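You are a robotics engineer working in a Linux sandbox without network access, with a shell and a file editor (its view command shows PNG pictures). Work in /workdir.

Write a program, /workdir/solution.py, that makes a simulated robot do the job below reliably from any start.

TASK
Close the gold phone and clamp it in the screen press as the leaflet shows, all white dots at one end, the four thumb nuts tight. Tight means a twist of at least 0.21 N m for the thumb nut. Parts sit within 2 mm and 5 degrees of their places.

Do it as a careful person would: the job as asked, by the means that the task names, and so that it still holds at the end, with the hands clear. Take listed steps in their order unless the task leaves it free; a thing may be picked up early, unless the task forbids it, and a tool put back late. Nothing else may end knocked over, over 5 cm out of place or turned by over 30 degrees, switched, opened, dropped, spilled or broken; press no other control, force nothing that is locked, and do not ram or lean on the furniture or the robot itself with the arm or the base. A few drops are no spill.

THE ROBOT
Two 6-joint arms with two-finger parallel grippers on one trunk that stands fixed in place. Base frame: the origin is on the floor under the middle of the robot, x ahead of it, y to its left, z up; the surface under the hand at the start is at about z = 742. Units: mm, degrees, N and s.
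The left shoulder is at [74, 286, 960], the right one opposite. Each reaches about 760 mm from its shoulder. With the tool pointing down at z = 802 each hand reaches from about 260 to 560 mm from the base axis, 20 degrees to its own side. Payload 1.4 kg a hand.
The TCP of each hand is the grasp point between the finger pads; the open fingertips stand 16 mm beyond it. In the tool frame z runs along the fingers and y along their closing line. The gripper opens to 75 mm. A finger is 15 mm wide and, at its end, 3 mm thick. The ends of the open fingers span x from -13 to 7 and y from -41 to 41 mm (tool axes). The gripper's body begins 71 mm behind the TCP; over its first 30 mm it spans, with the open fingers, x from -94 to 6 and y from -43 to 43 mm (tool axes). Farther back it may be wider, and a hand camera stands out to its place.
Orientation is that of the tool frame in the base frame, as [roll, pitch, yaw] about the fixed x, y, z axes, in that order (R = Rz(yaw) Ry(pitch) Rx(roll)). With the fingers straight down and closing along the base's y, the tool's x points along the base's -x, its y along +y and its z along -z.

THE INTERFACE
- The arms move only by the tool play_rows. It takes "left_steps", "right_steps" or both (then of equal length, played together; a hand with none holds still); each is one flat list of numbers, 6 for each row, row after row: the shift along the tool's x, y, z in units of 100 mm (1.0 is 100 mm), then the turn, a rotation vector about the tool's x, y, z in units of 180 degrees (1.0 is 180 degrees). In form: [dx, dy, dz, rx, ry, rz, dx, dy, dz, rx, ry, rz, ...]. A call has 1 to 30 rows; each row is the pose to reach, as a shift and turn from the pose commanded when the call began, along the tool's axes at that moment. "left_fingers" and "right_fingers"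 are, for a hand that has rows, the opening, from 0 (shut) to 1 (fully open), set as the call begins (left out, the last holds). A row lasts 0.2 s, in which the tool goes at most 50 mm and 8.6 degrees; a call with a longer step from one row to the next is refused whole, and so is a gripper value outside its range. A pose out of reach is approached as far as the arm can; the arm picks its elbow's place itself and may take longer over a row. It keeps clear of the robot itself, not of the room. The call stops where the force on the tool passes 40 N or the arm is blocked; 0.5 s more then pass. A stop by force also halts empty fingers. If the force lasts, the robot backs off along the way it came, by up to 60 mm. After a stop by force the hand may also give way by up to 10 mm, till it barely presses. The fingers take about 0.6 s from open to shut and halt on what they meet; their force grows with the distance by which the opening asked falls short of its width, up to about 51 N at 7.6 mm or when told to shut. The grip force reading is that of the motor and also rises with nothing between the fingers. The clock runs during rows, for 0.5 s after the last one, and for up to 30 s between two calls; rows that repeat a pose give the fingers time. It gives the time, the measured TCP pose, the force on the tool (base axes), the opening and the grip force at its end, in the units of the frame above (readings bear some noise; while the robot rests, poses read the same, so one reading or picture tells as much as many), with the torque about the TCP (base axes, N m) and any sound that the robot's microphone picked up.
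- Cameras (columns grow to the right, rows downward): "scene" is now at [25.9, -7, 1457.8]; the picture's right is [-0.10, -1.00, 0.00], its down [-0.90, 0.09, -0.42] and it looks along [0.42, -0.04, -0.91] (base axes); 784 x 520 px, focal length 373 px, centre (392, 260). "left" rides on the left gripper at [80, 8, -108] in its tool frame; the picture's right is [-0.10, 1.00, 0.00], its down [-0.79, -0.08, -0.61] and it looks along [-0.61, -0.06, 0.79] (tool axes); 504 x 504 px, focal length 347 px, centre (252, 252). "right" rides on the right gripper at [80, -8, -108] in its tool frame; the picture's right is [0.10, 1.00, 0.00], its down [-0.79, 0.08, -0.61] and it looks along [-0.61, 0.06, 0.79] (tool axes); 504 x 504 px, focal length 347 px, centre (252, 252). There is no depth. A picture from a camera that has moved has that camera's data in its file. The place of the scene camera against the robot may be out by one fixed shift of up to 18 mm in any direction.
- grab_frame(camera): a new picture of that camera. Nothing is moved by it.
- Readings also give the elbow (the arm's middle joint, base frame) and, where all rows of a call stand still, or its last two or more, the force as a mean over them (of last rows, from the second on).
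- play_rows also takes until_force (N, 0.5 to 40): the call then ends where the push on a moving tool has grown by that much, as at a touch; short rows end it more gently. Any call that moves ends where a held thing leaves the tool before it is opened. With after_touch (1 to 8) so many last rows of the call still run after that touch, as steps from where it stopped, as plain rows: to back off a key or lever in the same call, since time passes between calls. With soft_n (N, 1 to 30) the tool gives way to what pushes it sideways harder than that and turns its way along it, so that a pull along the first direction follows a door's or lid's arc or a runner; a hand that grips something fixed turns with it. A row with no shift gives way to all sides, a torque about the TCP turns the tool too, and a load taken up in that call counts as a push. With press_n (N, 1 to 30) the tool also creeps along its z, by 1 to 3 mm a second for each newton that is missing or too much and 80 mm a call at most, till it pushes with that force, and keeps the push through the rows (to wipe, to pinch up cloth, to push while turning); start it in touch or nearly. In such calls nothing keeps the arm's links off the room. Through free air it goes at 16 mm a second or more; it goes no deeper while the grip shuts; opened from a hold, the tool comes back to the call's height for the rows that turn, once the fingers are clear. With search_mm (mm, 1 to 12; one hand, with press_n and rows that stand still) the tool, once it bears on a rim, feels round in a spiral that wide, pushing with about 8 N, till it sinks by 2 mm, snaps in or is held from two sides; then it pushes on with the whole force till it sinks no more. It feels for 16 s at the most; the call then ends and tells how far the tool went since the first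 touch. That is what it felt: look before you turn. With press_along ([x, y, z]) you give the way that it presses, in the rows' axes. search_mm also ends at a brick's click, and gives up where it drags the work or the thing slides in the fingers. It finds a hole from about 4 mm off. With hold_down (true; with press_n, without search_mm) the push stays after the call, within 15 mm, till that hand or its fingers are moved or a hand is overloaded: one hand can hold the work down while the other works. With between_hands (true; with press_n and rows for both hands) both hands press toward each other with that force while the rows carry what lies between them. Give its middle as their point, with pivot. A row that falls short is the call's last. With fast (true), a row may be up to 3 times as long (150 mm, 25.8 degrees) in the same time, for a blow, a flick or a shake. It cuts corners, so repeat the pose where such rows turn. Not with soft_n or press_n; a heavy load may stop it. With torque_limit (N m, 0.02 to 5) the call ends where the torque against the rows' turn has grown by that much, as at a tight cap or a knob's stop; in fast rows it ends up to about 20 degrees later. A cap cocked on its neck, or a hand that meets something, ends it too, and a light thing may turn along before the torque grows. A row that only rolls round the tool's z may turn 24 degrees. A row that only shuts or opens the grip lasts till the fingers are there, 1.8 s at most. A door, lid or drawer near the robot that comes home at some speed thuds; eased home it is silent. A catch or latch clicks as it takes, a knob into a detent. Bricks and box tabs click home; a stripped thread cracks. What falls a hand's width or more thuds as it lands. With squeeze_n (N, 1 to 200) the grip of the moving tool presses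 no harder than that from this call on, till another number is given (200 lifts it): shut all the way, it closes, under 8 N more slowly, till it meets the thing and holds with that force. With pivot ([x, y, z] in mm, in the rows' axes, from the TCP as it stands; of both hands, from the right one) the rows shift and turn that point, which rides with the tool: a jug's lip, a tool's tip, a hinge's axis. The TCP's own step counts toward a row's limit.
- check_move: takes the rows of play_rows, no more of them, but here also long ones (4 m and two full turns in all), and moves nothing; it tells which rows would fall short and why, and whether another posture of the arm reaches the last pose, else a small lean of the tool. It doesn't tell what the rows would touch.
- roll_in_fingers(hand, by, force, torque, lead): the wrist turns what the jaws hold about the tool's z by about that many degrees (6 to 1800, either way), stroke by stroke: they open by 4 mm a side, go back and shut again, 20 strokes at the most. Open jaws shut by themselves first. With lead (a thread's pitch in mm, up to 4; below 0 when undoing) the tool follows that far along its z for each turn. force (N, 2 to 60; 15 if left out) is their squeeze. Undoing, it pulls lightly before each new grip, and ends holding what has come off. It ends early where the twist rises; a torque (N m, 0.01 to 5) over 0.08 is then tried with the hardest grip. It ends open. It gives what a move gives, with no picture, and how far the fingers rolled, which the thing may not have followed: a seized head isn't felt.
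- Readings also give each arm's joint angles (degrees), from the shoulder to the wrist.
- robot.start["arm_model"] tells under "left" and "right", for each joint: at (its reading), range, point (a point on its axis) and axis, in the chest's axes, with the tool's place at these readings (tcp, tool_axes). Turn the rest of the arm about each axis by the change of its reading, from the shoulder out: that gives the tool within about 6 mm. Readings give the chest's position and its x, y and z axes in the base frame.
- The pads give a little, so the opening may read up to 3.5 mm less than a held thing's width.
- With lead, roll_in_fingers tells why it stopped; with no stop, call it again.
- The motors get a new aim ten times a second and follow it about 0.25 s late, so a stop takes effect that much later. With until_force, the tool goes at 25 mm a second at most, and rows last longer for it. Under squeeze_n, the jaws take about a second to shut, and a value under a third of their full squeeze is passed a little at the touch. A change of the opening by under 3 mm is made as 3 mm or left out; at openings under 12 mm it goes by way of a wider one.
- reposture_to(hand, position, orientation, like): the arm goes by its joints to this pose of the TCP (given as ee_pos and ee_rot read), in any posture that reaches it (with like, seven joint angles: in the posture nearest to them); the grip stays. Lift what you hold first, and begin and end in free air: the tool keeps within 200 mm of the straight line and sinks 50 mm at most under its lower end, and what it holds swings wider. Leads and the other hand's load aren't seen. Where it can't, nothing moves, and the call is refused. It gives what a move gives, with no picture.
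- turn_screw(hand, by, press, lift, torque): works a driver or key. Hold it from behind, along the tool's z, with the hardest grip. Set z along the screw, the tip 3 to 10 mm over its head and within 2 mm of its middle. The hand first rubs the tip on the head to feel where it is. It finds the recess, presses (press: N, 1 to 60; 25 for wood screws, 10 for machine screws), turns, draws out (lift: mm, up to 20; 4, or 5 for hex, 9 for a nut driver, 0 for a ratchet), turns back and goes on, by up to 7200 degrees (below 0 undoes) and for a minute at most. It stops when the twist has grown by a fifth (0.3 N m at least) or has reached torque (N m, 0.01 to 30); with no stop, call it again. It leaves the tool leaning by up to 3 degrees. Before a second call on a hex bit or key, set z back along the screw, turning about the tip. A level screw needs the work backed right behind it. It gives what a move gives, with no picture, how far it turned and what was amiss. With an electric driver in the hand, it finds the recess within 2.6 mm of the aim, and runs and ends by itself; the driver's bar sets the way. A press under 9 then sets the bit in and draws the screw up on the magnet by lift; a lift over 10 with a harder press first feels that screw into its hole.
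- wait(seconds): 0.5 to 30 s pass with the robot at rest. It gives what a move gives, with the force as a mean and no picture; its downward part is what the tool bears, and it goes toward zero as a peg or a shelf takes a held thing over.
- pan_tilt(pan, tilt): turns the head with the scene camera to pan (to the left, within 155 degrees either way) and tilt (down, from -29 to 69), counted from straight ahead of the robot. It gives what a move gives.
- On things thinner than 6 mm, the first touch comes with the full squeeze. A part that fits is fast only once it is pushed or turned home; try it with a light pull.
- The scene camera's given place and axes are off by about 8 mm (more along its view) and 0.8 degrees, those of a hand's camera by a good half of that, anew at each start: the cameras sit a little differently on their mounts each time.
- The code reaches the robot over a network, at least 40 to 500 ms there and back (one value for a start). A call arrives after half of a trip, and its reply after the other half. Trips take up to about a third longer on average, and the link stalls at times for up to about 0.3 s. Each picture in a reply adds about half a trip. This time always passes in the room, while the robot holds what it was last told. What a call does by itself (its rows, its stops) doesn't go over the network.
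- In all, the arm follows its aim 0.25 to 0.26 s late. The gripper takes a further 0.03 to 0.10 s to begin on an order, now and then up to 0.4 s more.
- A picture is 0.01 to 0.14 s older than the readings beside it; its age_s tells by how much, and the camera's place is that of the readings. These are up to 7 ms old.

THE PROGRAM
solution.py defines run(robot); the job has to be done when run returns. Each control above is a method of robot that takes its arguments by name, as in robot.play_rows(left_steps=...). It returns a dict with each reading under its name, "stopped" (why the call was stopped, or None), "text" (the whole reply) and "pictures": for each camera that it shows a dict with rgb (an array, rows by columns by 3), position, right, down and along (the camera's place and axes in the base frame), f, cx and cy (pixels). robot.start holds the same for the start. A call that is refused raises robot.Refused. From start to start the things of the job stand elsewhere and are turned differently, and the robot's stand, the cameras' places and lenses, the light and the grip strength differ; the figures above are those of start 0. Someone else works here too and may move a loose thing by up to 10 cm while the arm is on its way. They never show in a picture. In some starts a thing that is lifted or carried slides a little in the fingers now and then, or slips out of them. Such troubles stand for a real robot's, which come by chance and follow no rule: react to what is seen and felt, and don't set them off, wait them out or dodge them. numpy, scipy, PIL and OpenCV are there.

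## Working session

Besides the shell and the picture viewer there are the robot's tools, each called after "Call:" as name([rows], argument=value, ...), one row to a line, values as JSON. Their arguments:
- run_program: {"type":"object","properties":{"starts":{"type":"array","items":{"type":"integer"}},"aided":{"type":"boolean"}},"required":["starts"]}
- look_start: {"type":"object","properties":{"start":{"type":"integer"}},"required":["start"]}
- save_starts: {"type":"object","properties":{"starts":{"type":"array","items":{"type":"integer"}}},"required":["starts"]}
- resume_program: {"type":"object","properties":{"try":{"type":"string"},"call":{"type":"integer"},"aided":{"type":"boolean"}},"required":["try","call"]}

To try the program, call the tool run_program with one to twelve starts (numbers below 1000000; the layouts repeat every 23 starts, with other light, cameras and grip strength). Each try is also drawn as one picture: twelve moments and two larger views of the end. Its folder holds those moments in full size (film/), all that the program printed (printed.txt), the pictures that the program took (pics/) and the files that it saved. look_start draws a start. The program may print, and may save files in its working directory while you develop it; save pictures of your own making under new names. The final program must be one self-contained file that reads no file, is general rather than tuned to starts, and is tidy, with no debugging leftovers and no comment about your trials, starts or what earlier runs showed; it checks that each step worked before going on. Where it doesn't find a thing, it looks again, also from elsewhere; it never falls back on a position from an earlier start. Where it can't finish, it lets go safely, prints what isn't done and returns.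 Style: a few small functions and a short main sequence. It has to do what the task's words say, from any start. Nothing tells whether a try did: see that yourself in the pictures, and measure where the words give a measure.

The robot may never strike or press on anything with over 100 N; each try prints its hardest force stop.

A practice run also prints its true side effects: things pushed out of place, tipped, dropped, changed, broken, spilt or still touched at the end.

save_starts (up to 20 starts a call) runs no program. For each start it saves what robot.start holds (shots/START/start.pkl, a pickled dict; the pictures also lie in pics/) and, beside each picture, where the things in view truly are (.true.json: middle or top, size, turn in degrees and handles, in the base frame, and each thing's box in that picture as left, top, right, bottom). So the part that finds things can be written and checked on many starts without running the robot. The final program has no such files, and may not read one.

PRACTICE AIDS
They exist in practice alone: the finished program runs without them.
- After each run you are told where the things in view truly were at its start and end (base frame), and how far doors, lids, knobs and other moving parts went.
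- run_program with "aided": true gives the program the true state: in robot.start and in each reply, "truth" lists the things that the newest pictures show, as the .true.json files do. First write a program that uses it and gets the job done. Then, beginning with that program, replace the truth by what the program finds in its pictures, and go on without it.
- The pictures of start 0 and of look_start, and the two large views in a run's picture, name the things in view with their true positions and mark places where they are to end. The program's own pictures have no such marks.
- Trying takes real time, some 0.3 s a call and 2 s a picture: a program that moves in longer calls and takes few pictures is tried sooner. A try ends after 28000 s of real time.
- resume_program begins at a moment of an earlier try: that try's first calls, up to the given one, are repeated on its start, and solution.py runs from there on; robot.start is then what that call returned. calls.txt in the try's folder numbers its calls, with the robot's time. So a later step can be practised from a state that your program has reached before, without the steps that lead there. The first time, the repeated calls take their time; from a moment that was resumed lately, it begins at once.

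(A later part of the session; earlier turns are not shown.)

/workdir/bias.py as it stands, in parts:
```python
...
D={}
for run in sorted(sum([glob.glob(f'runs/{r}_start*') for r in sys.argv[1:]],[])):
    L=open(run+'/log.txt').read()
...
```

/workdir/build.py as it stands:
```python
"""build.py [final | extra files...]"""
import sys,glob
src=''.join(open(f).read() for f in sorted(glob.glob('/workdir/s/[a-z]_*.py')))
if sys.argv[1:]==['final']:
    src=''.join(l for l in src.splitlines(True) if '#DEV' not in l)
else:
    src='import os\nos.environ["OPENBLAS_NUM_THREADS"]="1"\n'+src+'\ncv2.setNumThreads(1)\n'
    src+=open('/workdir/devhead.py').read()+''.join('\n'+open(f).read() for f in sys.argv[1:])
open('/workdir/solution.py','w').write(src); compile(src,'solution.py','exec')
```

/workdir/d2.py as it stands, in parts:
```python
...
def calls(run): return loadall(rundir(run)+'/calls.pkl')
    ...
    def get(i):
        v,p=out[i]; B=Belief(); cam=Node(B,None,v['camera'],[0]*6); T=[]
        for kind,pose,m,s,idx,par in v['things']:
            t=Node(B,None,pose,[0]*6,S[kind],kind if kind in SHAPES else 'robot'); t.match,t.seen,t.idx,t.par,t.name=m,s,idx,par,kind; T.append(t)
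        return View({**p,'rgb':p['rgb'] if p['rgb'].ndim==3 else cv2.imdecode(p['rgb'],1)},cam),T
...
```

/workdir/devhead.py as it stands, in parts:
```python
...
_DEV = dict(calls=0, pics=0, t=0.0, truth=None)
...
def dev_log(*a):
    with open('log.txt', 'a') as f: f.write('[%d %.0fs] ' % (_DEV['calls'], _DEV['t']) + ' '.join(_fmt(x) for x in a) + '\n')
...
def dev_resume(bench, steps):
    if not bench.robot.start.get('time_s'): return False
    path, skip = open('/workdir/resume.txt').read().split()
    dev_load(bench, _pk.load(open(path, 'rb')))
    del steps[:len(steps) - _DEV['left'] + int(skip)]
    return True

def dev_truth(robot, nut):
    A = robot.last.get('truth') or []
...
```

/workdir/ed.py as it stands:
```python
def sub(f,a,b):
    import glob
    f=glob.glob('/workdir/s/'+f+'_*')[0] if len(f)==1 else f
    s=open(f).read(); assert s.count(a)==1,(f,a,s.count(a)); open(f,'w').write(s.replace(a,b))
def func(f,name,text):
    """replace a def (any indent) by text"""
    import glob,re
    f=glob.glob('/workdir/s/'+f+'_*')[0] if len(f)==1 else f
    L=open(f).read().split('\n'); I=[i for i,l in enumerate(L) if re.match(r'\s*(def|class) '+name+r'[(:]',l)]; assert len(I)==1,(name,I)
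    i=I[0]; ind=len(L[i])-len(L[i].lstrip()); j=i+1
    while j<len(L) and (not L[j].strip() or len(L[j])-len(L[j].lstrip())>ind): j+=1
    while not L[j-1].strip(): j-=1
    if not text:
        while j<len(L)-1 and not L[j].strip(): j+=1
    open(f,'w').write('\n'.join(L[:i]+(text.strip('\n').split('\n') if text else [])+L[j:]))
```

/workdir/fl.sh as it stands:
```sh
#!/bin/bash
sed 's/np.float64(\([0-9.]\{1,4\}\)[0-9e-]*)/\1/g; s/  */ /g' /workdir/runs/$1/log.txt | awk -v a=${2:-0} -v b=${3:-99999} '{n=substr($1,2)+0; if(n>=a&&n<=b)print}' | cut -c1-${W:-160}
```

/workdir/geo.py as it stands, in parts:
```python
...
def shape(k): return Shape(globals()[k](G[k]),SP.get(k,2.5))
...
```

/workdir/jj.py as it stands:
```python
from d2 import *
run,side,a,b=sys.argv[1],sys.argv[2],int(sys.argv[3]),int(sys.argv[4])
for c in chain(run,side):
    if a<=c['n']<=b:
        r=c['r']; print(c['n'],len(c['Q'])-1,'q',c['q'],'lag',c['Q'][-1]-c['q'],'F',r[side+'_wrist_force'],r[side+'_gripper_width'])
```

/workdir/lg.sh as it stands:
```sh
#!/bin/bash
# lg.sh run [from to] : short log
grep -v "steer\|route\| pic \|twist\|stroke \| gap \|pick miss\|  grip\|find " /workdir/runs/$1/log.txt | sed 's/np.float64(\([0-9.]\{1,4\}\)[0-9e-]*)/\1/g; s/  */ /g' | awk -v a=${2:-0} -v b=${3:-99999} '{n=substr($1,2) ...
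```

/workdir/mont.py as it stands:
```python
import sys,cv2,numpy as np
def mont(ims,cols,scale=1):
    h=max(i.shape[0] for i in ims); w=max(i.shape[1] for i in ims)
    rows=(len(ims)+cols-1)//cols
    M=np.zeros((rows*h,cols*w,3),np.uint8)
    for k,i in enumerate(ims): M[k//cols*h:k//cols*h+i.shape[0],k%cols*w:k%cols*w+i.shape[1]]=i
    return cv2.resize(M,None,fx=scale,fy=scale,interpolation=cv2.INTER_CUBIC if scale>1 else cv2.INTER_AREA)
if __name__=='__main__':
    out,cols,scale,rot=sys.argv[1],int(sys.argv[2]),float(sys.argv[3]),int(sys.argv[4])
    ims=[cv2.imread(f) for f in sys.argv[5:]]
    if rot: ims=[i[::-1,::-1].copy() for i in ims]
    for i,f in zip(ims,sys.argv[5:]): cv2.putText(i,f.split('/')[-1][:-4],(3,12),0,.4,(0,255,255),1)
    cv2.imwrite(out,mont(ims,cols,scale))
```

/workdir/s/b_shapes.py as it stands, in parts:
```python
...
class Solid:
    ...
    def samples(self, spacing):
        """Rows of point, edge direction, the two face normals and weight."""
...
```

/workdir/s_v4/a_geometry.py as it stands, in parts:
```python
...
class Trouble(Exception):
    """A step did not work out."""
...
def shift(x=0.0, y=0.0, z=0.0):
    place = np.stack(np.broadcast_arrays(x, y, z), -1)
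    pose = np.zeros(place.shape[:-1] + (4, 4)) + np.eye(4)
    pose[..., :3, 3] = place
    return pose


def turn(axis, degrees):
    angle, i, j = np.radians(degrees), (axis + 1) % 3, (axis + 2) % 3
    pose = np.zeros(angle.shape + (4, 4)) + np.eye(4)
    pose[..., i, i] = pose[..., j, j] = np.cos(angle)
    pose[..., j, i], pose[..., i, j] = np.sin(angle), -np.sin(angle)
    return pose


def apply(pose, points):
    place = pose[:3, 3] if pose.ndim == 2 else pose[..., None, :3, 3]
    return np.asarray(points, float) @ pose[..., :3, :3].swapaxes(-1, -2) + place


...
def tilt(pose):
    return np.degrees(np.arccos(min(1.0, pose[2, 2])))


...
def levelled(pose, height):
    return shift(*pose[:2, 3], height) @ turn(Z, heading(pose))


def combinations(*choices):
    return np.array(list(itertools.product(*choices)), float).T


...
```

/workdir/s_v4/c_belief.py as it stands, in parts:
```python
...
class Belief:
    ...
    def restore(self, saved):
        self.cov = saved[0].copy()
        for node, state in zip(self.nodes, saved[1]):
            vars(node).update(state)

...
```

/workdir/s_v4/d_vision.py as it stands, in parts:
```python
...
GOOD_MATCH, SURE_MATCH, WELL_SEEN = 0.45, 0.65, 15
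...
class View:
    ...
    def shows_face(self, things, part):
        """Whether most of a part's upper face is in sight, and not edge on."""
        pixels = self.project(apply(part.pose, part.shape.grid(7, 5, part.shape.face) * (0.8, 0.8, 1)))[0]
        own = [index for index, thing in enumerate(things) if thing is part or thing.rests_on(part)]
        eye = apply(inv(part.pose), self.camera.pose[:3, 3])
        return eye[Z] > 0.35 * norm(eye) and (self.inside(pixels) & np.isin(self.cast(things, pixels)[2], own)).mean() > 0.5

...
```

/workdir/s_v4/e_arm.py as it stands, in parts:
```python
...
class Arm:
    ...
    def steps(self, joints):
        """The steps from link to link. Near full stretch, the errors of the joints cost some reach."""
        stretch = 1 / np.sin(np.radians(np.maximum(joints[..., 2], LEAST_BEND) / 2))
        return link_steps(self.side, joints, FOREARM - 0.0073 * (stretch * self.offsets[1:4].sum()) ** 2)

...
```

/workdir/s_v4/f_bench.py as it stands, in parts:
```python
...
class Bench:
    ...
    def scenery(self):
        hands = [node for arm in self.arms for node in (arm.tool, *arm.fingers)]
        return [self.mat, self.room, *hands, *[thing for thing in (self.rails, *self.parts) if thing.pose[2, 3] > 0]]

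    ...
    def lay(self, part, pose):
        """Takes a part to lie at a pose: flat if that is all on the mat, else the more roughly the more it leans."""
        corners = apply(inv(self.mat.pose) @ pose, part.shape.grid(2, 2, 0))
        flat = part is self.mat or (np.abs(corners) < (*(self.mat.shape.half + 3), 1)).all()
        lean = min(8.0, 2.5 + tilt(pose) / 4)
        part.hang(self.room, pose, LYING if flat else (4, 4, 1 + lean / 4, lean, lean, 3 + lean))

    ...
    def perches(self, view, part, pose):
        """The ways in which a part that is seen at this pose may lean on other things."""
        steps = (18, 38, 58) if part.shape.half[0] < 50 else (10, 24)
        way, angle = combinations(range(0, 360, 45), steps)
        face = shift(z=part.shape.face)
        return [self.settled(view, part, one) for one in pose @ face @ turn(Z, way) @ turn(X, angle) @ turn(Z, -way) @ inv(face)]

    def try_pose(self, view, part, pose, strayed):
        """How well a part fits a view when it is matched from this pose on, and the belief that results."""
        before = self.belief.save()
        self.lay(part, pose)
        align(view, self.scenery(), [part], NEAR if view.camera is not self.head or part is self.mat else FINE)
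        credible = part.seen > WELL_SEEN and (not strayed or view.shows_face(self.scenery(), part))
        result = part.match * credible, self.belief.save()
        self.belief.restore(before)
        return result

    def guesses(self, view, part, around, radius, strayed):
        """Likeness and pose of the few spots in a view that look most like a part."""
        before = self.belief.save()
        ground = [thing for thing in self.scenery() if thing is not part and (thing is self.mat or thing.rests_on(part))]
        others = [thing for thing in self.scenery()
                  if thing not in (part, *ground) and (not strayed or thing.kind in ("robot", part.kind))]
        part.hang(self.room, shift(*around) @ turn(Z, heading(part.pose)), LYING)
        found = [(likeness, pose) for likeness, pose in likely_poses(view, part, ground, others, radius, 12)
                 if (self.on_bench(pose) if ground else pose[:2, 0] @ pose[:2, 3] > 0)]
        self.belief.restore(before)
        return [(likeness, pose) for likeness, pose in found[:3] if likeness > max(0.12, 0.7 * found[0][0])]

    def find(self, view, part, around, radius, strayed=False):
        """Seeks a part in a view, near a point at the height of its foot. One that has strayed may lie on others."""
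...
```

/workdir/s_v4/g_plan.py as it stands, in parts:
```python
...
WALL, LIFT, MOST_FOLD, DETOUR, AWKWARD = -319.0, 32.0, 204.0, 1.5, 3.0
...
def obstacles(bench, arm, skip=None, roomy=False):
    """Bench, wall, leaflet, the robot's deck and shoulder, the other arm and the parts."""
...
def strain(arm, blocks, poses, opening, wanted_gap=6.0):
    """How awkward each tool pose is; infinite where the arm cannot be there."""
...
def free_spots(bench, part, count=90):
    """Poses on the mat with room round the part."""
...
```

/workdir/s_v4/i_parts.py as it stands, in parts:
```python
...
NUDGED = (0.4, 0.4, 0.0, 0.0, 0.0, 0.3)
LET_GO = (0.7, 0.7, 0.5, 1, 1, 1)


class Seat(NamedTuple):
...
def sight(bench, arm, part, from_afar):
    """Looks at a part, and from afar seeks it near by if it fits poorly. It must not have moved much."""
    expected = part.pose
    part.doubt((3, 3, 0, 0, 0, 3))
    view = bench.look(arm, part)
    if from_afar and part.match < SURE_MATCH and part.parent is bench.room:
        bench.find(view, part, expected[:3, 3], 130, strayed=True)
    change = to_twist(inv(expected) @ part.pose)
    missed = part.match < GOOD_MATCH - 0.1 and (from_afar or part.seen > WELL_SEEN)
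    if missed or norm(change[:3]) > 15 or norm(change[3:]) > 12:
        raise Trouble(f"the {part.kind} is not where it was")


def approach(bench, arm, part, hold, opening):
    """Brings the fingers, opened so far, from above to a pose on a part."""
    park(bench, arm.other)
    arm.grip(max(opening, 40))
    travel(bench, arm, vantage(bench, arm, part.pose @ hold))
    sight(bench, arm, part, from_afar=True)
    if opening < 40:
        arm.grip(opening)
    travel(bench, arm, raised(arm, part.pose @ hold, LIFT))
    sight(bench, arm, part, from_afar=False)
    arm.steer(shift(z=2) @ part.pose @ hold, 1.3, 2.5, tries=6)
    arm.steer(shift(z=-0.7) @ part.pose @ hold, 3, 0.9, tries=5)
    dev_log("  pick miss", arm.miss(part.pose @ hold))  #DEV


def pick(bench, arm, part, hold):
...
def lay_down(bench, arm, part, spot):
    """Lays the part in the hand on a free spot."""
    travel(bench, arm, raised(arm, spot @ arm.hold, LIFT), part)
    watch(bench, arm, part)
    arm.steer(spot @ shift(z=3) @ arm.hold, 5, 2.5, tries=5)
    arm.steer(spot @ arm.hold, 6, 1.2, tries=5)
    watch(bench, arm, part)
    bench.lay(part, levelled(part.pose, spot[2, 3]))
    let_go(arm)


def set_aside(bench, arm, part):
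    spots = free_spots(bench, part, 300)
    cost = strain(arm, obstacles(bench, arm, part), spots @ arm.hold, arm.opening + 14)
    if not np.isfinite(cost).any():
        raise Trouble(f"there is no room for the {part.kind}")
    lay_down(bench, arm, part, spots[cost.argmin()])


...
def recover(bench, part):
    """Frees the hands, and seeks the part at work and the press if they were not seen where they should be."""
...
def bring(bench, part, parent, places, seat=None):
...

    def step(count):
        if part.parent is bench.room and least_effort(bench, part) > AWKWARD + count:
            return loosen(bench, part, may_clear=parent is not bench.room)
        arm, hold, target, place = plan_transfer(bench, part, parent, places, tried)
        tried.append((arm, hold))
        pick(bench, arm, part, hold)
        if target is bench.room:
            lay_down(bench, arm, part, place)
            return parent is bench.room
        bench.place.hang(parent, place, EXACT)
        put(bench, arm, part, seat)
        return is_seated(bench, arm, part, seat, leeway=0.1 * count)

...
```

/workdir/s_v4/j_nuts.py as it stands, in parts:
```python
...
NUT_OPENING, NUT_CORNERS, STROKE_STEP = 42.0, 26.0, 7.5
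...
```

```bash
cd /workdir && python3 - <<'E' 2>&1 | tail
from ed import *
sub('i','''        bench.find(view, part, expected[:3, 3], 130, strayed=True)
''','''        bench.find(view, part, expected[:3, 3], 130, strayed=True)
    if part.kind == "nut":
        bench.check_side(view, part)
''')
sub('f','''    def guesses(self''','''    def check_side(self, view, nut):
        """Takes a nut to lie the other way up if that fits the view better."""
        turned = nut.pose @ shift(z=nut.shape.face) @ turn(X, 180.0)
        match, belief = self.try_pose(view, nut, turned, False)
        if match > max(SURE_MATCH, nut.match, self.try_pose(view, nut, nut.pose, False)[0]):
            dev_log("OTHER SIDE", match, nut.match)  #DEV
            self.belief.restore(belief)

    def guesses(self''')
sub('f','''(not strayed or view.shows_face(self.scenery(), part))''','''(not strayed or part.kind == "nut" or view.shows_face(self.scenery(), part))''')
sub('f','''steps = (18, 38, 58) if part.shape.half[0] < 50 else (10, 24)''','''steps = {"nut": (20, 45, 90), "board": (18, 38, 58), "battery": (18, 38, 58)}.get(part.kind, (10, 24))''')
sub('i','''    bench.lay(part, levelled(part.pose, spot[2, 3]))''','''    bench.lay(part, part.pose if tilt(part.pose) > TOPPLED else levelled(part.pose, spot[2, 3]))''')
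sub('i','LET_GO = (0.7, 0.7, 0.5, 1, 1, 1)\n','LET_GO = (0.7, 0.7, 0.5, 1, 1, 1)\nTOPPLED = 65.0\n')
func('i','set_aside','''
def set_aside(bench, arm, part, *later_holds):
    spots = free_spots(bench, part, 300)
    cost = strain(arm, obstacles(bench, arm, part), spots[:, None] @ [arm.hold, *later_holds], arm.opening + 14).sum(1)
    if not np.isfinite(cost).any():
        raise Trouble(f"there is no room for the {part.kind}")
    lay_down(bench, arm, part, spots[cost.argmin()])


def turn_up(bench, nut):
    """Gives a nut that lies on its head or on its rim a quarter turn towards upright."""
    azimuth, lean = combinations(range(0, 360, 10), (-41, 41))
    before, after = (turn(Y, 171 + way * lean) @ shift(z=-12) for way in (-1, 1))
    holds = inv(nut.pose) @ shift(*apply(nut.pose, (0, 0, 7.5))) @ turn(Z, azimuth) @ before
    ends = after @ inv(holds)
    cost = [strain(arm, obstacles(bench, arm, nut), nut.pose @ holds, NUT_OPENING) for arm in bench.arms] - 30 * ends[:, Z, Z]
    if not np.isfinite(cost.min()):
        raise Trouble("a nut cannot be turned up")
    side, best = np.unravel_index(cost.argmin(), cost.shape)
    arm = bench.arms[side]
    dev_log("turn up", arm.side, tilt(nut.pose), azimuth[best], lean[best], tilt(ends[best]), cost.min() + 30 * ends[best, Z, Z])  #DEV
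    pick(bench, arm, nut, holds[best])
    height = shift(z=-apply(ends[best], nut.shape.samples[:, :3])[:, Z].min())
    arm.hold = height @ after[best]
    set_aside(bench, arm, nut, height @ before[best])
''')
sub('i','''    def step(count):
        if part.parent is bench.room and least''','''    def step(count):
        if part.kind == "nut" and tilt(part.pose) > TOPPLED:
            return turn_up(bench, part)
        if part.parent is bench.room and least''')
sub('devhead.py','''    del steps[:len(steps) - _DEV['left'] + int(skip)]
''','''    del steps[:len(steps) - _DEV['left'] + int(skip)]
    for part in bench.parts:
        if any(part.parent is arm.tool for arm in bench.arms): recover(bench, part)
''')
E
echo "/workdir/runs/029_start6/mark_380.pkl 0" > resume.txt; echo 1150 > limit.txt; python3 build.py && python3 -c "import solution"
```

```text
(no output)
```

Call:
resume_program(try="029_start6", call=380, aided=true)

```text
start 6: the program crashed; ended at 1153 s after 175 calls; force stops 0; side effects: none; picture: runs/030_start6/film.png
truly, at the start (base frame, mm): screen press base middle [450.0, 239.0, 770.0], turned 56.0 degrees; pressing pad middle [230.0, 230.0, 744.0], turned -45.0 degrees; open gold phone middle [617.0, 145.0, 745.0], turned 39.0 degrees; small logic board middle [691.0, 13.0, 743.0], turned -119.0 degrees; narrow silver battery middle [518.0, 101.0, 744.0], turned -52.0 degrees; small phone screen middle [674.0, 86.0, 751.0], turned 43.0 degrees; pressing pad middle [339.0, 120.0, 744.0], turned -45.0 degrees; press plate middle [368.0, 375.0, 756.0], turned 45.0 degrees; thumb nut middle [450.0, 74.0, 749.0], turned 98.0 degrees; thumb nut middle [537.0, 5.0, 749.0], turned 69.0 degrees; thumb nut middle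 [504.0, -41.0, 749.0], turned -158.0 degrees; thumb nut middle [258.0, 299.0, 749.0], turned -87.0 degrees; tablet battery middle [290.0, 481.0, 745.0], turned -45.0 degrees; tablet main board middle [187.0, 435.0, 751.0], turned -45.0 degrees; tablet battery middle [233.0, 537.0, 745.0], turned -45.0 degrees; press leaflet middle [687.0, 376.0, 873.0], turned -44.0 degrees
truly, at the end (base frame, mm): screen press base middle [450.0, 239.0, 770.0], turned 56.0 degrees; pressing pad middle [450.0, 239.0, 760.0], turned 56.0 degrees; press plate middle [449.0, 239.0, 791.0], turned 56.0 degrees; thumb nut middle [452.0, 324.0, 790.0], turned -93.0 degrees; thumb nut middle [537.0, 5.0, 749.0], turned 69.0 degrees; thumb nut middle [504.0, -41.0, 749.0], turned -158.0 degrees; thumb nut middle [447.0, 154.0, 798.0], turned -87.0 degrees; press leaflet middle [687.0, 376.0, 873.0], turned -44.0 degrees; tablet main board middle [187.0, 435.0, 751.0], turned -45.0 degrees; tablet battery middle [233.0, 537.0, 745.0], turned -45.0 degrees
Traceback (most recent call last):
  File "solution.py", line 1697, in run
    action(bench, *details)
    ~~~~~~^^^^^^^^^^^^^^^^^
  File "solution.py", line 1641, in fit_nut
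    persist(bench, bench.base, lambda _: run_down(bench, nut), 4)
    ~~~~~~~^^^^^^^^^^^^^^^^^^^^^^^^^^^^^^^^^^^^^^^^^^^^^^^^^^^^^^
  File "solution.py", line 1456, in persist
    if result := step(count):
                 ~~~~^^^^^^^
  File "solution.py", line 1641, in <lambda>
    persist(bench, bench.base, lambda _: run_down(bench, nut), 4)
                                         ~~~~~~~~^^^^^^^^^^^^
  File "solution.py", line 1598, in run_down
    stroke(arm, nut, np.clip(NEARLY_HOME - nut.wound, 5, STROKE_STEP * (len(holds) - 1)))
    ~~~~~~^^^^^^^^^^^^^^^^^^^^^^^^^^^^^^^^^^^^^^^^^^^^^^^^^^^^^^^^^^^^^^^^^^^^^^^^^^^^^^^
  File "solution.py", line 1567, in stroke
    arm.follow(np.clip(path, JOINT_LOW, JOINT_HIGH), 60, swing + 1, **arm.fingers_to(0, 20))
    ~~~~~~~~~~^^^^^^^^^^^^^^^^^^^^^^^^^^^^^^^^^^^^^^^^^^^^^^^^^^^^^^^^^^^^^^^^^^^^^^^^^^^^^^
  File "solution.py", line 695, in follow
    stop = self.play([self.aim, *rows] if "squeeze_n" in options else rows, fast=fast, **options)
  File "solution.py", line 670, in play
    reply = self.robot.play_rows(**{self.side + "_steps": rows.ravel().tolist()}, **options)
  File "solution.py", line 1741, in call
    if _os.path.exists('/workdir/STOP') or _os.path.exists('STOP') or _DEV['t'] > float(open('/workdir/limit.txt').read()): raise RuntimeError('dev cut-off')
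                                                                                                                            ^^^^^^^^^^^^^^^^^^^^^^^^^^^^^^^^^
RuntimeError: dev cut-off
```

```bash
cd /workdir && echo 3000 > limit.txt; W=130 ./lg.sh 030_start6 380 520 | grep -v vantage | head -50; python3 - <<'E' 2>&1 | tail -3
from d2 import *
out=[];last=None
for nm,kw,r,n in calls('030_start6'):
    T=[t for t in r.get('truth') or [] if t['name']=='thumb nut' and t['yaw'] not in (69,-158,-87)]
    if T and n<470:
        s='%d,%d,%d t%d'%(*T[0]['centre'],T[0].get('tilt',0))
        if s!=last: out.append('%d:%s'%(n,s))
        last=s
print(' | '.join(out))
E
```

```text
[387 780s] found nut [327.69 134.69 742.13] 3.45 0.00 1.00 1.82 3
[387 780s] plan nut left direct off -2 az 135 lean 8 0.01 0.01 0.02 [-29. 32. 103. 39. 0. 13.] [ 2. 37. 79. 57. 1. 22.]
[392 790s] OTHER SIDE 0.87 0.74
[392 790s] TROUBLE the nut is not where it was
[392 790s] MARK trouble
[395 797s] turn up left 179.20 290.00 -41.00 97.20 0.06
[400 806s] second look [0.99, 0.47] [0.99, 0.46]
[405 816s] second look [0.99, 0.35] [0.99, 0.35]
[405 816s] held [-3.52 -0.01 0.18 -0.19 -0.78 -0.38] 1.00
[406 818s] TROUBLE the left arm has no free way
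[406 818s] MARK trouble
[419 845s] turn up right 97.67 120.00 41.00 20.90 1.17
[423 855s] second look [0.62, 0.51] [0.10, 0.50]
[423 855s] not found nut [424.41 -28.71 754.01] 43.64 90.65 0.62 1.25 7
[425 860s] second look [0.70, 0.54] [0.70, 0.55]
[433 875s] second look [0.74, 0.63] [0.77, 0.63]
[433 875s] held [ 2.77 -0.62 2.9 -0.42 0.3 0.16] 0.75
[436 886s] second look [0.54, 0.85] [0.55, 0.88]
[438 890s] second look [0.38, 0.74] [0.38, 0.78]
[440 895s] plan nut left direct off -1 az -120 lean 8 0.01 0.01 0.02 [-37. 51. 67. 56. 1. 20.] [ 3. 38. 79. 57. -1. 8.]
[444 906s] second look [0.98, 0.58] [0.98, 0.58]
[451 919s] held [-0.45 0.01 2.15 0.04 0.26 -0.16] 0.78
[469 950s] misfit nut [ 0.02 0.08 0.2 -0.57 -0.11 -0.1 ] 0.77
[472 955s] misfit nut [-0.14 0.37 0.22 -0.48 -0.28 -0.13] 0.91
[472 955s] MARK nut
[472 955s] strokes 0.04 left 31 8.00
[499 1047s] behind 0.26 0.78
[500 1051s] MARK run down
[500 1051s] plan nut left direct off -0 az 105 lean 0 0.01 0.01 0.02 [-13. 14. 134. 33. -2. 68.] [-26. 46. 65. 70. -1. 54.]
[510 1067s] held [-0.69 0.01 1.02 0.13 -0.52 -0.27] 0.72
[513 1076s] second look [0.61] [0.60]
[517 1083s] second look [0.58] [0.58]
0:347,150,749 t180 | 404:348,151,750 t180 | 406:347,152,777 t180 | 408:346,152,807 t179 | 409:447,-15,780 t100 | 411:449,-17,756 t99 | 412:452,-19,756 t98 | 415:452,-20,756 t98 | 418:451,-18,755 t90 | 432:448,-20,755 t90 | 434:446,-21,783 t90 | 435:413,45,782 t22 | 437:409,45,752 t21 | 440:411,45,749 t0 | 450:411,45,750 t0 | 452:409,47,778 t1 | 453:453,322,836 t0 | 455:451,323,810 t0 | 456:452,323,810 t0 | 457:451,323,806 t1 | 458:452,323,806 t0 | 459:449,324,807 t1 | 460:451,324,807 t0 | 461:452,323,807 t0 | 463:452,324,804 t0 | 464:452,324,802 t1 | 465:452,324,798 t0
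```

```bash
cd /workdir; ./fl.sh 030_start6 405 409 | grep -v steer; grep -n "TROUBLE" runs/029_start{0,5,19,22}/log.txt | cut -c1-170; grep -B6 "no free way" runs/029_*/log.txt | grep -v steer | cut -c1-200
```

```text
[405 816s] pic 99 robot:0.13/35 robot:0.68/32 base:0.35/89 plate:0.61/78 nut:1.00/47
[405 816s] pic 99 robot:0.11/33 robot:0.69/33 base:0.36/90 plate:0.61/78 nut:1.00/48
[405 816s] second look [0.99, 0.35] [0.99, 0.35]
[405 816s] held [-3.52 -0.01 0.18 -0.19 -0.78 -0.38] 1.00
[406 818s] route 6.00 0.00 -14.64 [16.53 -7.64]
[406 818s] TROUBLE the left arm has no free way
[406 818s] MARK trouble
[408 822s] route 10.00 0.00 22.52 [22.52 31.5 ]
runs/029_start0/log.txt:679:[559 1118s] TROUBLE the right arm was stopped: stopped in row 4 (right hand): the held thing left the tool; the commanded pose is now the meas
runs/029_start5/log.txt:334:[184 325s] TROUBLE the board is not where it was
runs/029_start5/log.txt:409:[212 387s] TROUBLE the right arm was stopped: stopped in row 9 (right hand): the arm was blocked (hand on something outside); the commanded po
runs/029_start19/log.txt:304:[227 398s] TROUBLE the right arm has no free way
runs/029_start22/log.txt:162:[121 172s] TROUBLE the pad does not go down
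runs/029_start22/log.txt:984:[853 1348s] TROUBLE the nut was not gripped
runs/029_start19/log.txt-[225 396s]   grip pad 57.80 57.20
runs/029_start19/log.txt-[226 396s]   pic 57 robot:0.85/29 robot:0.37/39 pad:0.60/81 nut:0.91/33
runs/029_start19/log.txt-[226 396s]   pic 57 robot:0.86/29 robot:0.38/40 pad:0.60/81 nut:0.91/33
runs/029_start19/log.txt-[226 396s]   second look [np.float64(0.6012232201769118)] [np.float64(0.6024493485572509)]
runs/029_start19/log.txt-[226 396s]   held [-0.18  0.54  0.96  1.06  0.3  -2.01] 0.60
runs/029_start19/log.txt-[227 398s] route 6.00 0.00 -3.83 [10.15  8.72]
runs/029_start19/log.txt:[227 398s] TROUBLE the right arm has no free way
```

```bash
cd /workdir && python3 - <<'E' 2>&1 | tail
from ed import *
sub('i','''    spots = free_spots(bench, part, 300)
    cost = strain(arm, obstacles(bench, arm, part), spots[:, None] @ [arm.hold, *later_holds], arm.opening + 14).sum(1)
''','''    spots, holds = free_spots(bench, part, 300), [arm.hold, shift(z=LIFT) @ arm.hold, *later_holds]
    cost = strain(arm, obstacles(bench, arm, part, roomy=True), spots[:, None] @ holds, arm.opening + 14, 25).sum(1)
''')
E
W=190 ./fl.sh 029_start5 170 226 | grep -v "steer\|find " | cut -c1-190 | head -50; python3 jj.py 029_start5 right 210 213 2>&1 | cut -c1-200 | tail -5
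```

```text
[172 292s] pick miss [-1.74 1.23 -3.1 0.15 0.63 -0.24]
[174 297s] route 15.00 0.00 21.91 [31.95 21.91]
[178 305s] pic 39 mat:0.85/20 base:0.95/128 plate:1.00/95 pad:0.99/18 pad:1.00/45 scree:0.98/53 phone:0.92/134 batte:0.98/75 nut:1.00/30 nut:1.00/35 nut:1.00/30 nut:0.98/28 board:0.03/65
[178 305s] not found board [688.15 -33.26 742.04] -98.92 0.21 0.03 0.95 55
[178 305s] pic 39 mat:0.85/20 base:0.95/128 plate:1.00/95 pad:0.99/18 pad:1.00/45 scree:0.98/53 phone:0.92/134 batte:0.98/75 nut:1.00/30 nut:1.00/35 nut:1.00/30 nut:0.98/28 board:0.03/65
[181 311s] pic 40 mat:0.90/20 base:0.96/128 plate:1.00/91 pad:0.98/19 pad:1.00/41 scree:0.98/53 phone:0.92/134 batte:0.97/75 nut:1.00/32 nut:1.00/33 nut:1.00/30 nut:0.99/29 board:0.05/68
[181 311s] found board [672.33 -41.63 741.79] -125.16 1.61 0.75 1.00 55
[181 311s] pic 40 mat:0.90/20 base:0.96/128 plate:1.00/91 pad:0.98/19 pad:1.00/41 scree:0.98/53 phone:0.92/134 batte:0.97/75 nut:1.00/32 nut:1.00/33 nut:1.00/30 nut:0.99/29 board:0.75/61
[181 311s] MARK pushed
[181 311s] push board left -7.00 8.16 0.00 [-33.65 19.41 -1.29] [-51.71 -35.99 -0. ] -155.61 61.00 [-26. 83. 31. 5. 21. 80.] -0.07
[182 321s] vantage 2.32 320.00 36.00 135.00 50.00
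[182 321s] route 10.00 1.30 21.44 [21.61 56.14]
[184 325s] pic 41 mat:0.79/12 robot:0.94/52 robot:0.84/52 nut:1.00/73 board:0.34/123
[184 325s] pic 41 mat:0.81/12 robot:0.94/52 robot:0.84/52 nut:1.00/73 board:0.60/112
[184 325s] second look [0.34] [0.59]
[184 325s] not found board [673.28 -43.94 743.68] -120.97 13.38 0.60 0.95 55
[184 325s] TROUBLE the board is not where it was
[184 325s] MARK trouble
[187 334s] push board right -4.62 7.66 3.86 [-4.07 28.87 4.72] [-54. 10.46 -0. ] -151.93 54.00 [ 27. 82. 26. 21. 16. -52.] -0.76
[187 334s] route 10.00 0.00 23.47 [86.29 23.47]
[189 345s] vantage 2.18 0.00 36.00 100.00 50.00
[189 345s] route 15.00 1.90 25.65 [36.45 38.27]
[191 348s] pic 42 mat:0.98/9 robot:0.84/50 robot:0.95/52 nut:0.95/76 board:0.76/113
[192 350s] route 3.00 0.00 11.76 [39.25 11.76]
[194 352s] pic 43 robot:0.89/51 robot:0.54/40 board:0.64/137
[194 352s] pic 43 robot:0.89/51 robot:0.55/40 board:0.64/138
[194 352s] second look [0.63] [0.64]
[200 360s] pick miss [ 0.19 -0.21 1.06 -0.64 0.24 -0.18]
[202 366s] route 3.00 0.00 23.44 [23.44 33.37]
[206 373s] pic 44 mat:0.89/20 base:0.95/128 plate:1.00/95 pad:0.97/15 pad:1.00/46 scree:0.98/53 phone:0.92/134 batte:0.97/75 nut:1.00/30 nut:1.00/35 nut:1.00/30 nut:0.99/28 board:0.04/55
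[206 373s] found board [656.91 -38.06 746.12] -144.50 0.73 0.74 1.10 55
[206 373s] pic 44 mat:0.89/20 base:0.95/128 plate:1.00/95 pad:0.97/15 pad:1.00/46 scree:0.98/53 phone:0.92/134 batte:0.97/75 nut:1.00/30 nut:1.00/35 nut:1.00/30 nut:0.99/28 board:0.74/54
[206 373s] MARK pushed
[206 373s] plan board right via off 12 az -0 lean 48 1.21 0.08 4.03 [21. 71. 40. 24. -9. -8.] [66. 49. 84. 6. 27. 28.]
[207 378s] vantage 0.92 20.00 36.00 100.00 0.00
[207 378s] route 10.00 1.90 28.41 [33.54 28.56]
[209 381s] pic 45 mat:0.98/10 robot:0.72/52 robot:0.96/52 nut:0.95/58 board:0.66/148
[209 381s] route 3.00 1.90 4.07 [33.13 4.07]
[211 384s] pic 46 mat:0.88/8 robot:0.81/52 robot:0.90/52 nut:0.98/32 board:0.81/132
[212 387s] STOPPED stopped in row 9 (right hand): the arm was blocked (hand on something outside); the commanded pose is now the measured one
[212 387s] TROUBLE the right arm was stopped: stopped in row 9 (right hand): the arm was blocked (hand on something outside); the commanded pose is now the measured one
[212 387s] MARK trouble
[215 391s] plan board left via off -0 az -90 lean 48 1.85 0.07 4.99 [-31. 79. 24. 25. 4. 21.] [ -45. 43. 93. 58. -46. -108.]
[215 391s] route 10.00 1.90 -1.55 [-1.55 33.6 ]
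[217 397s] vantage 1.25 320.00 36.00 135.00 0.00
[217 397s] route 22.00 1.30 20.38 [23.33 95.46]
[219 401s] pic 47 mat:0.83/12 robot:0.94/52 robot:0.82/52 nut:0.98/79 board:0.86/159
[219 401s] route 3.00 0.00 13.68 [95.66 13.68]
[221 404s] pic 48 mat:0.95/7 robot:0.94/52 robot:0.82/52 nut:0.96/23 board:0.65/105
210 9 q [ 19.37  65.57  44.55  21.82 -13.74 -10.77] lag [-0.26  1.13 -0.41 -1.01 -0.79 -0.52] F [-4.0, -0.9, 0.9] 50.2
212 9 q [ 17.76  67.53  53.53   3.96 -20.53 -11.32] lag [-0.5   1.51  1.06 -2.52 -1.56 -0.89] F [0.6, -0.2, 0.5] 50.2
```

```bash
cd /workdir && python3 - <<'E' 2>&1 | tail
from ed import *
sub('i','''    sight(bench, arm, part, from_afar=False)
''','''    sight(bench, arm, part, from_afar=False)
    if np.isinf(strain(arm, obstacles(bench, arm, part), part.pose @ hold[None], opening - 4)).all():
        raise Trouble(f"the {part.kind} has to be taken another way")
''')
E
cat > p2.py <<'E'
from d2 import *
import re
for run in sorted(sum([glob.glob(f'runs/{r}' if '_' in r else f'runs/{r}_start*') for r in sys.argv[1:]],[])):
    L=[re.sub(r'\s+',' ',l) for l in open(run+'/log.txt')]
    ms=[i for i,l in enumerate(L) if 'MARK screen' in l]
    if not ms: continue
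    c0=int(L[ms[-1]][1:].split()[0])
    B=None; out=[]; last={}
    for nm,kw,r,n in calls(run[5:]):
        T=[t for t in r.get('truth') or [] if 'tablet' not in t['name']]
        B=next((t for t in T if 'press base' in t['name']),B)
        if n<c0: continue
        for t in T:
            k=t['name'].split()[-1]
            if B and (k=='pad' and 768<t['centre'][2]<776 or k=='plate' and 780<t['centre'][2]<795) and norm(np.subtract(t['centre'],B['centre'])[:2])<9:
                s='%s%d,%d,z%d'%(k[1].upper(),*np.subtract(t['centre'],B['centre'])[:2],t['centre'][2]%10)
                if s!=last.get(k): out.append('%s@%d'%(s,n))
                last[k]=s
    print(run[5:],B['yaw'],' '.join(out[:22]))
    print('     ',' | '.join(re.sub(r' \d+s\] misfit','',l)[:30] for l in L[ms[-1]:] if 'misfit pad' in l or 'misfit plate' in l))
E
python3 p2.py 029_start22 029_start0 029_start3 2>&1 | tail; W=140 ./lg.sh 029_start22 29 150 | grep -v "second\|vantage"
```

```text
029_start0 -67.0 A1,0,z5@296 L0,0,z2@317 A1,0,z4@319 L-1,0,z1@319 A1,0,z5@384
      [295 pad [-0.17 0.02 1.26 0.05 | [298 pad [-0.43 0.2 -0.1 -0.08 | [318 plate [ 0.19 0.47 1.29 0. | [321 plate [ 0.31 0.64 0.24 -0
029_start22 -54.0 A1,0,z5@415 A2,-1,z5@436 L1,0,z1@436 A2,-1,z4@438 L1,-1,z1@515 A2,-1,z5@589 A2,-1,z4@590 A2,-1,z5@592 A2,-1,z4@593 A2,-1,z5@595 L2,-1,z1@596 A2,-1,z4@598 A2,-1,z5@607 A2,-1,z4@630 A2,-1,z5@631 A1,0,z5@642 L0,0,z1@642 A1,-1,z5@643 L1,-1,z1@643 A2,-1,z5@649 A1,-1,z5@655 A2,-1,z5@818
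      [414 pad [ 0.29 -0.15 1.52 0.  | [417 pad [ 0.32 -0.13 -0.04 0. | [437 plate [-0.02 -0.15 1.36 0 | [440 plate [-0.09 -0.34 0.25 0
029_start3 -44.0 A-2,0,z5@307 A0,0,z5@308 A-1,0,z5@309 A0,0,z5@312 A-2,0,z5@313 A-1,0,z5@314 A0,0,z5@321 L-2,0,z2@343 A0,0,z4@345 L-2,0,z1@345 A0,0,z5@438 A1,0,z5@439 L-1,-1,z1@439 A0,0,z4@463 L-1,0,z1@463 A0,0,z5@464 L-2,0,z1@464 A0,0,z4@467 L-1,0,z1@467 A0,0,z5@468 L-2,0,z1@468 A1,0,z5@472
      [317 pad [-1.74 -0.75 1.35 0.1 | [320 pad [-0.26 0.5 1.84 0.37  | [323 pad [-0.4 0.58 0.06 0.11  | [344 plate [ 0.85 0.99 1.69 0. | [347 plate [1.03 0.62 0.28 0.1
[30 62s] MARK calibrated
[30 62s] plan pad left direct off -4 az 180 lean 16 0.01 0.40 0.52 [-47. 53. 62. 61. -14. -80.] [-24. 60. 47. 59. 10. 28.]
[45 83s] held [ 0.43 -0.06 -0.32 -0.07 -0.19 0.01] 1.00
[67 111s] misfit pad [ 0.74 0.93 6.4 0.19 -0.04 0.06] 0.95
[85 131s] misfit pad [ 2.12 0.64 7.05 -0.35 -0.3 -0.08] 0.96
[101 149s] misfit pad [ 0.82 0.33 3.16 -0.69 -3.1 0.16] 0.95
[121 172s] misfit pad [ 1.19 -0.4 3.33 -0.48 -3.39 0.05] 0.89
[121 172s] TROUBLE the pad does not go down
[121 172s] MARK trouble
[135 192s] plan pad left direct off -4 az 180 lean 16 0.01 0.39 0.67 [-37. 44. 82. 38. 0. -7.] [-24. 60. 47. 58. 9. 28.]
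[146 206s] held [ 0.12 0.07 -0.55 0.07 0.33 0.09] 1.00
```

```bash
cd /workdir && echo "{24:'board', 28:'battery', 29:'nut', 27:'screen', 30:'pad', 34:'phone', 25:'nut', 36:'plate', 37:'board battery', 43:'screen'}" > faults.txt; python3 build.py && python3 -c "import solution"; cat limit.txt
```

```text
3000
```

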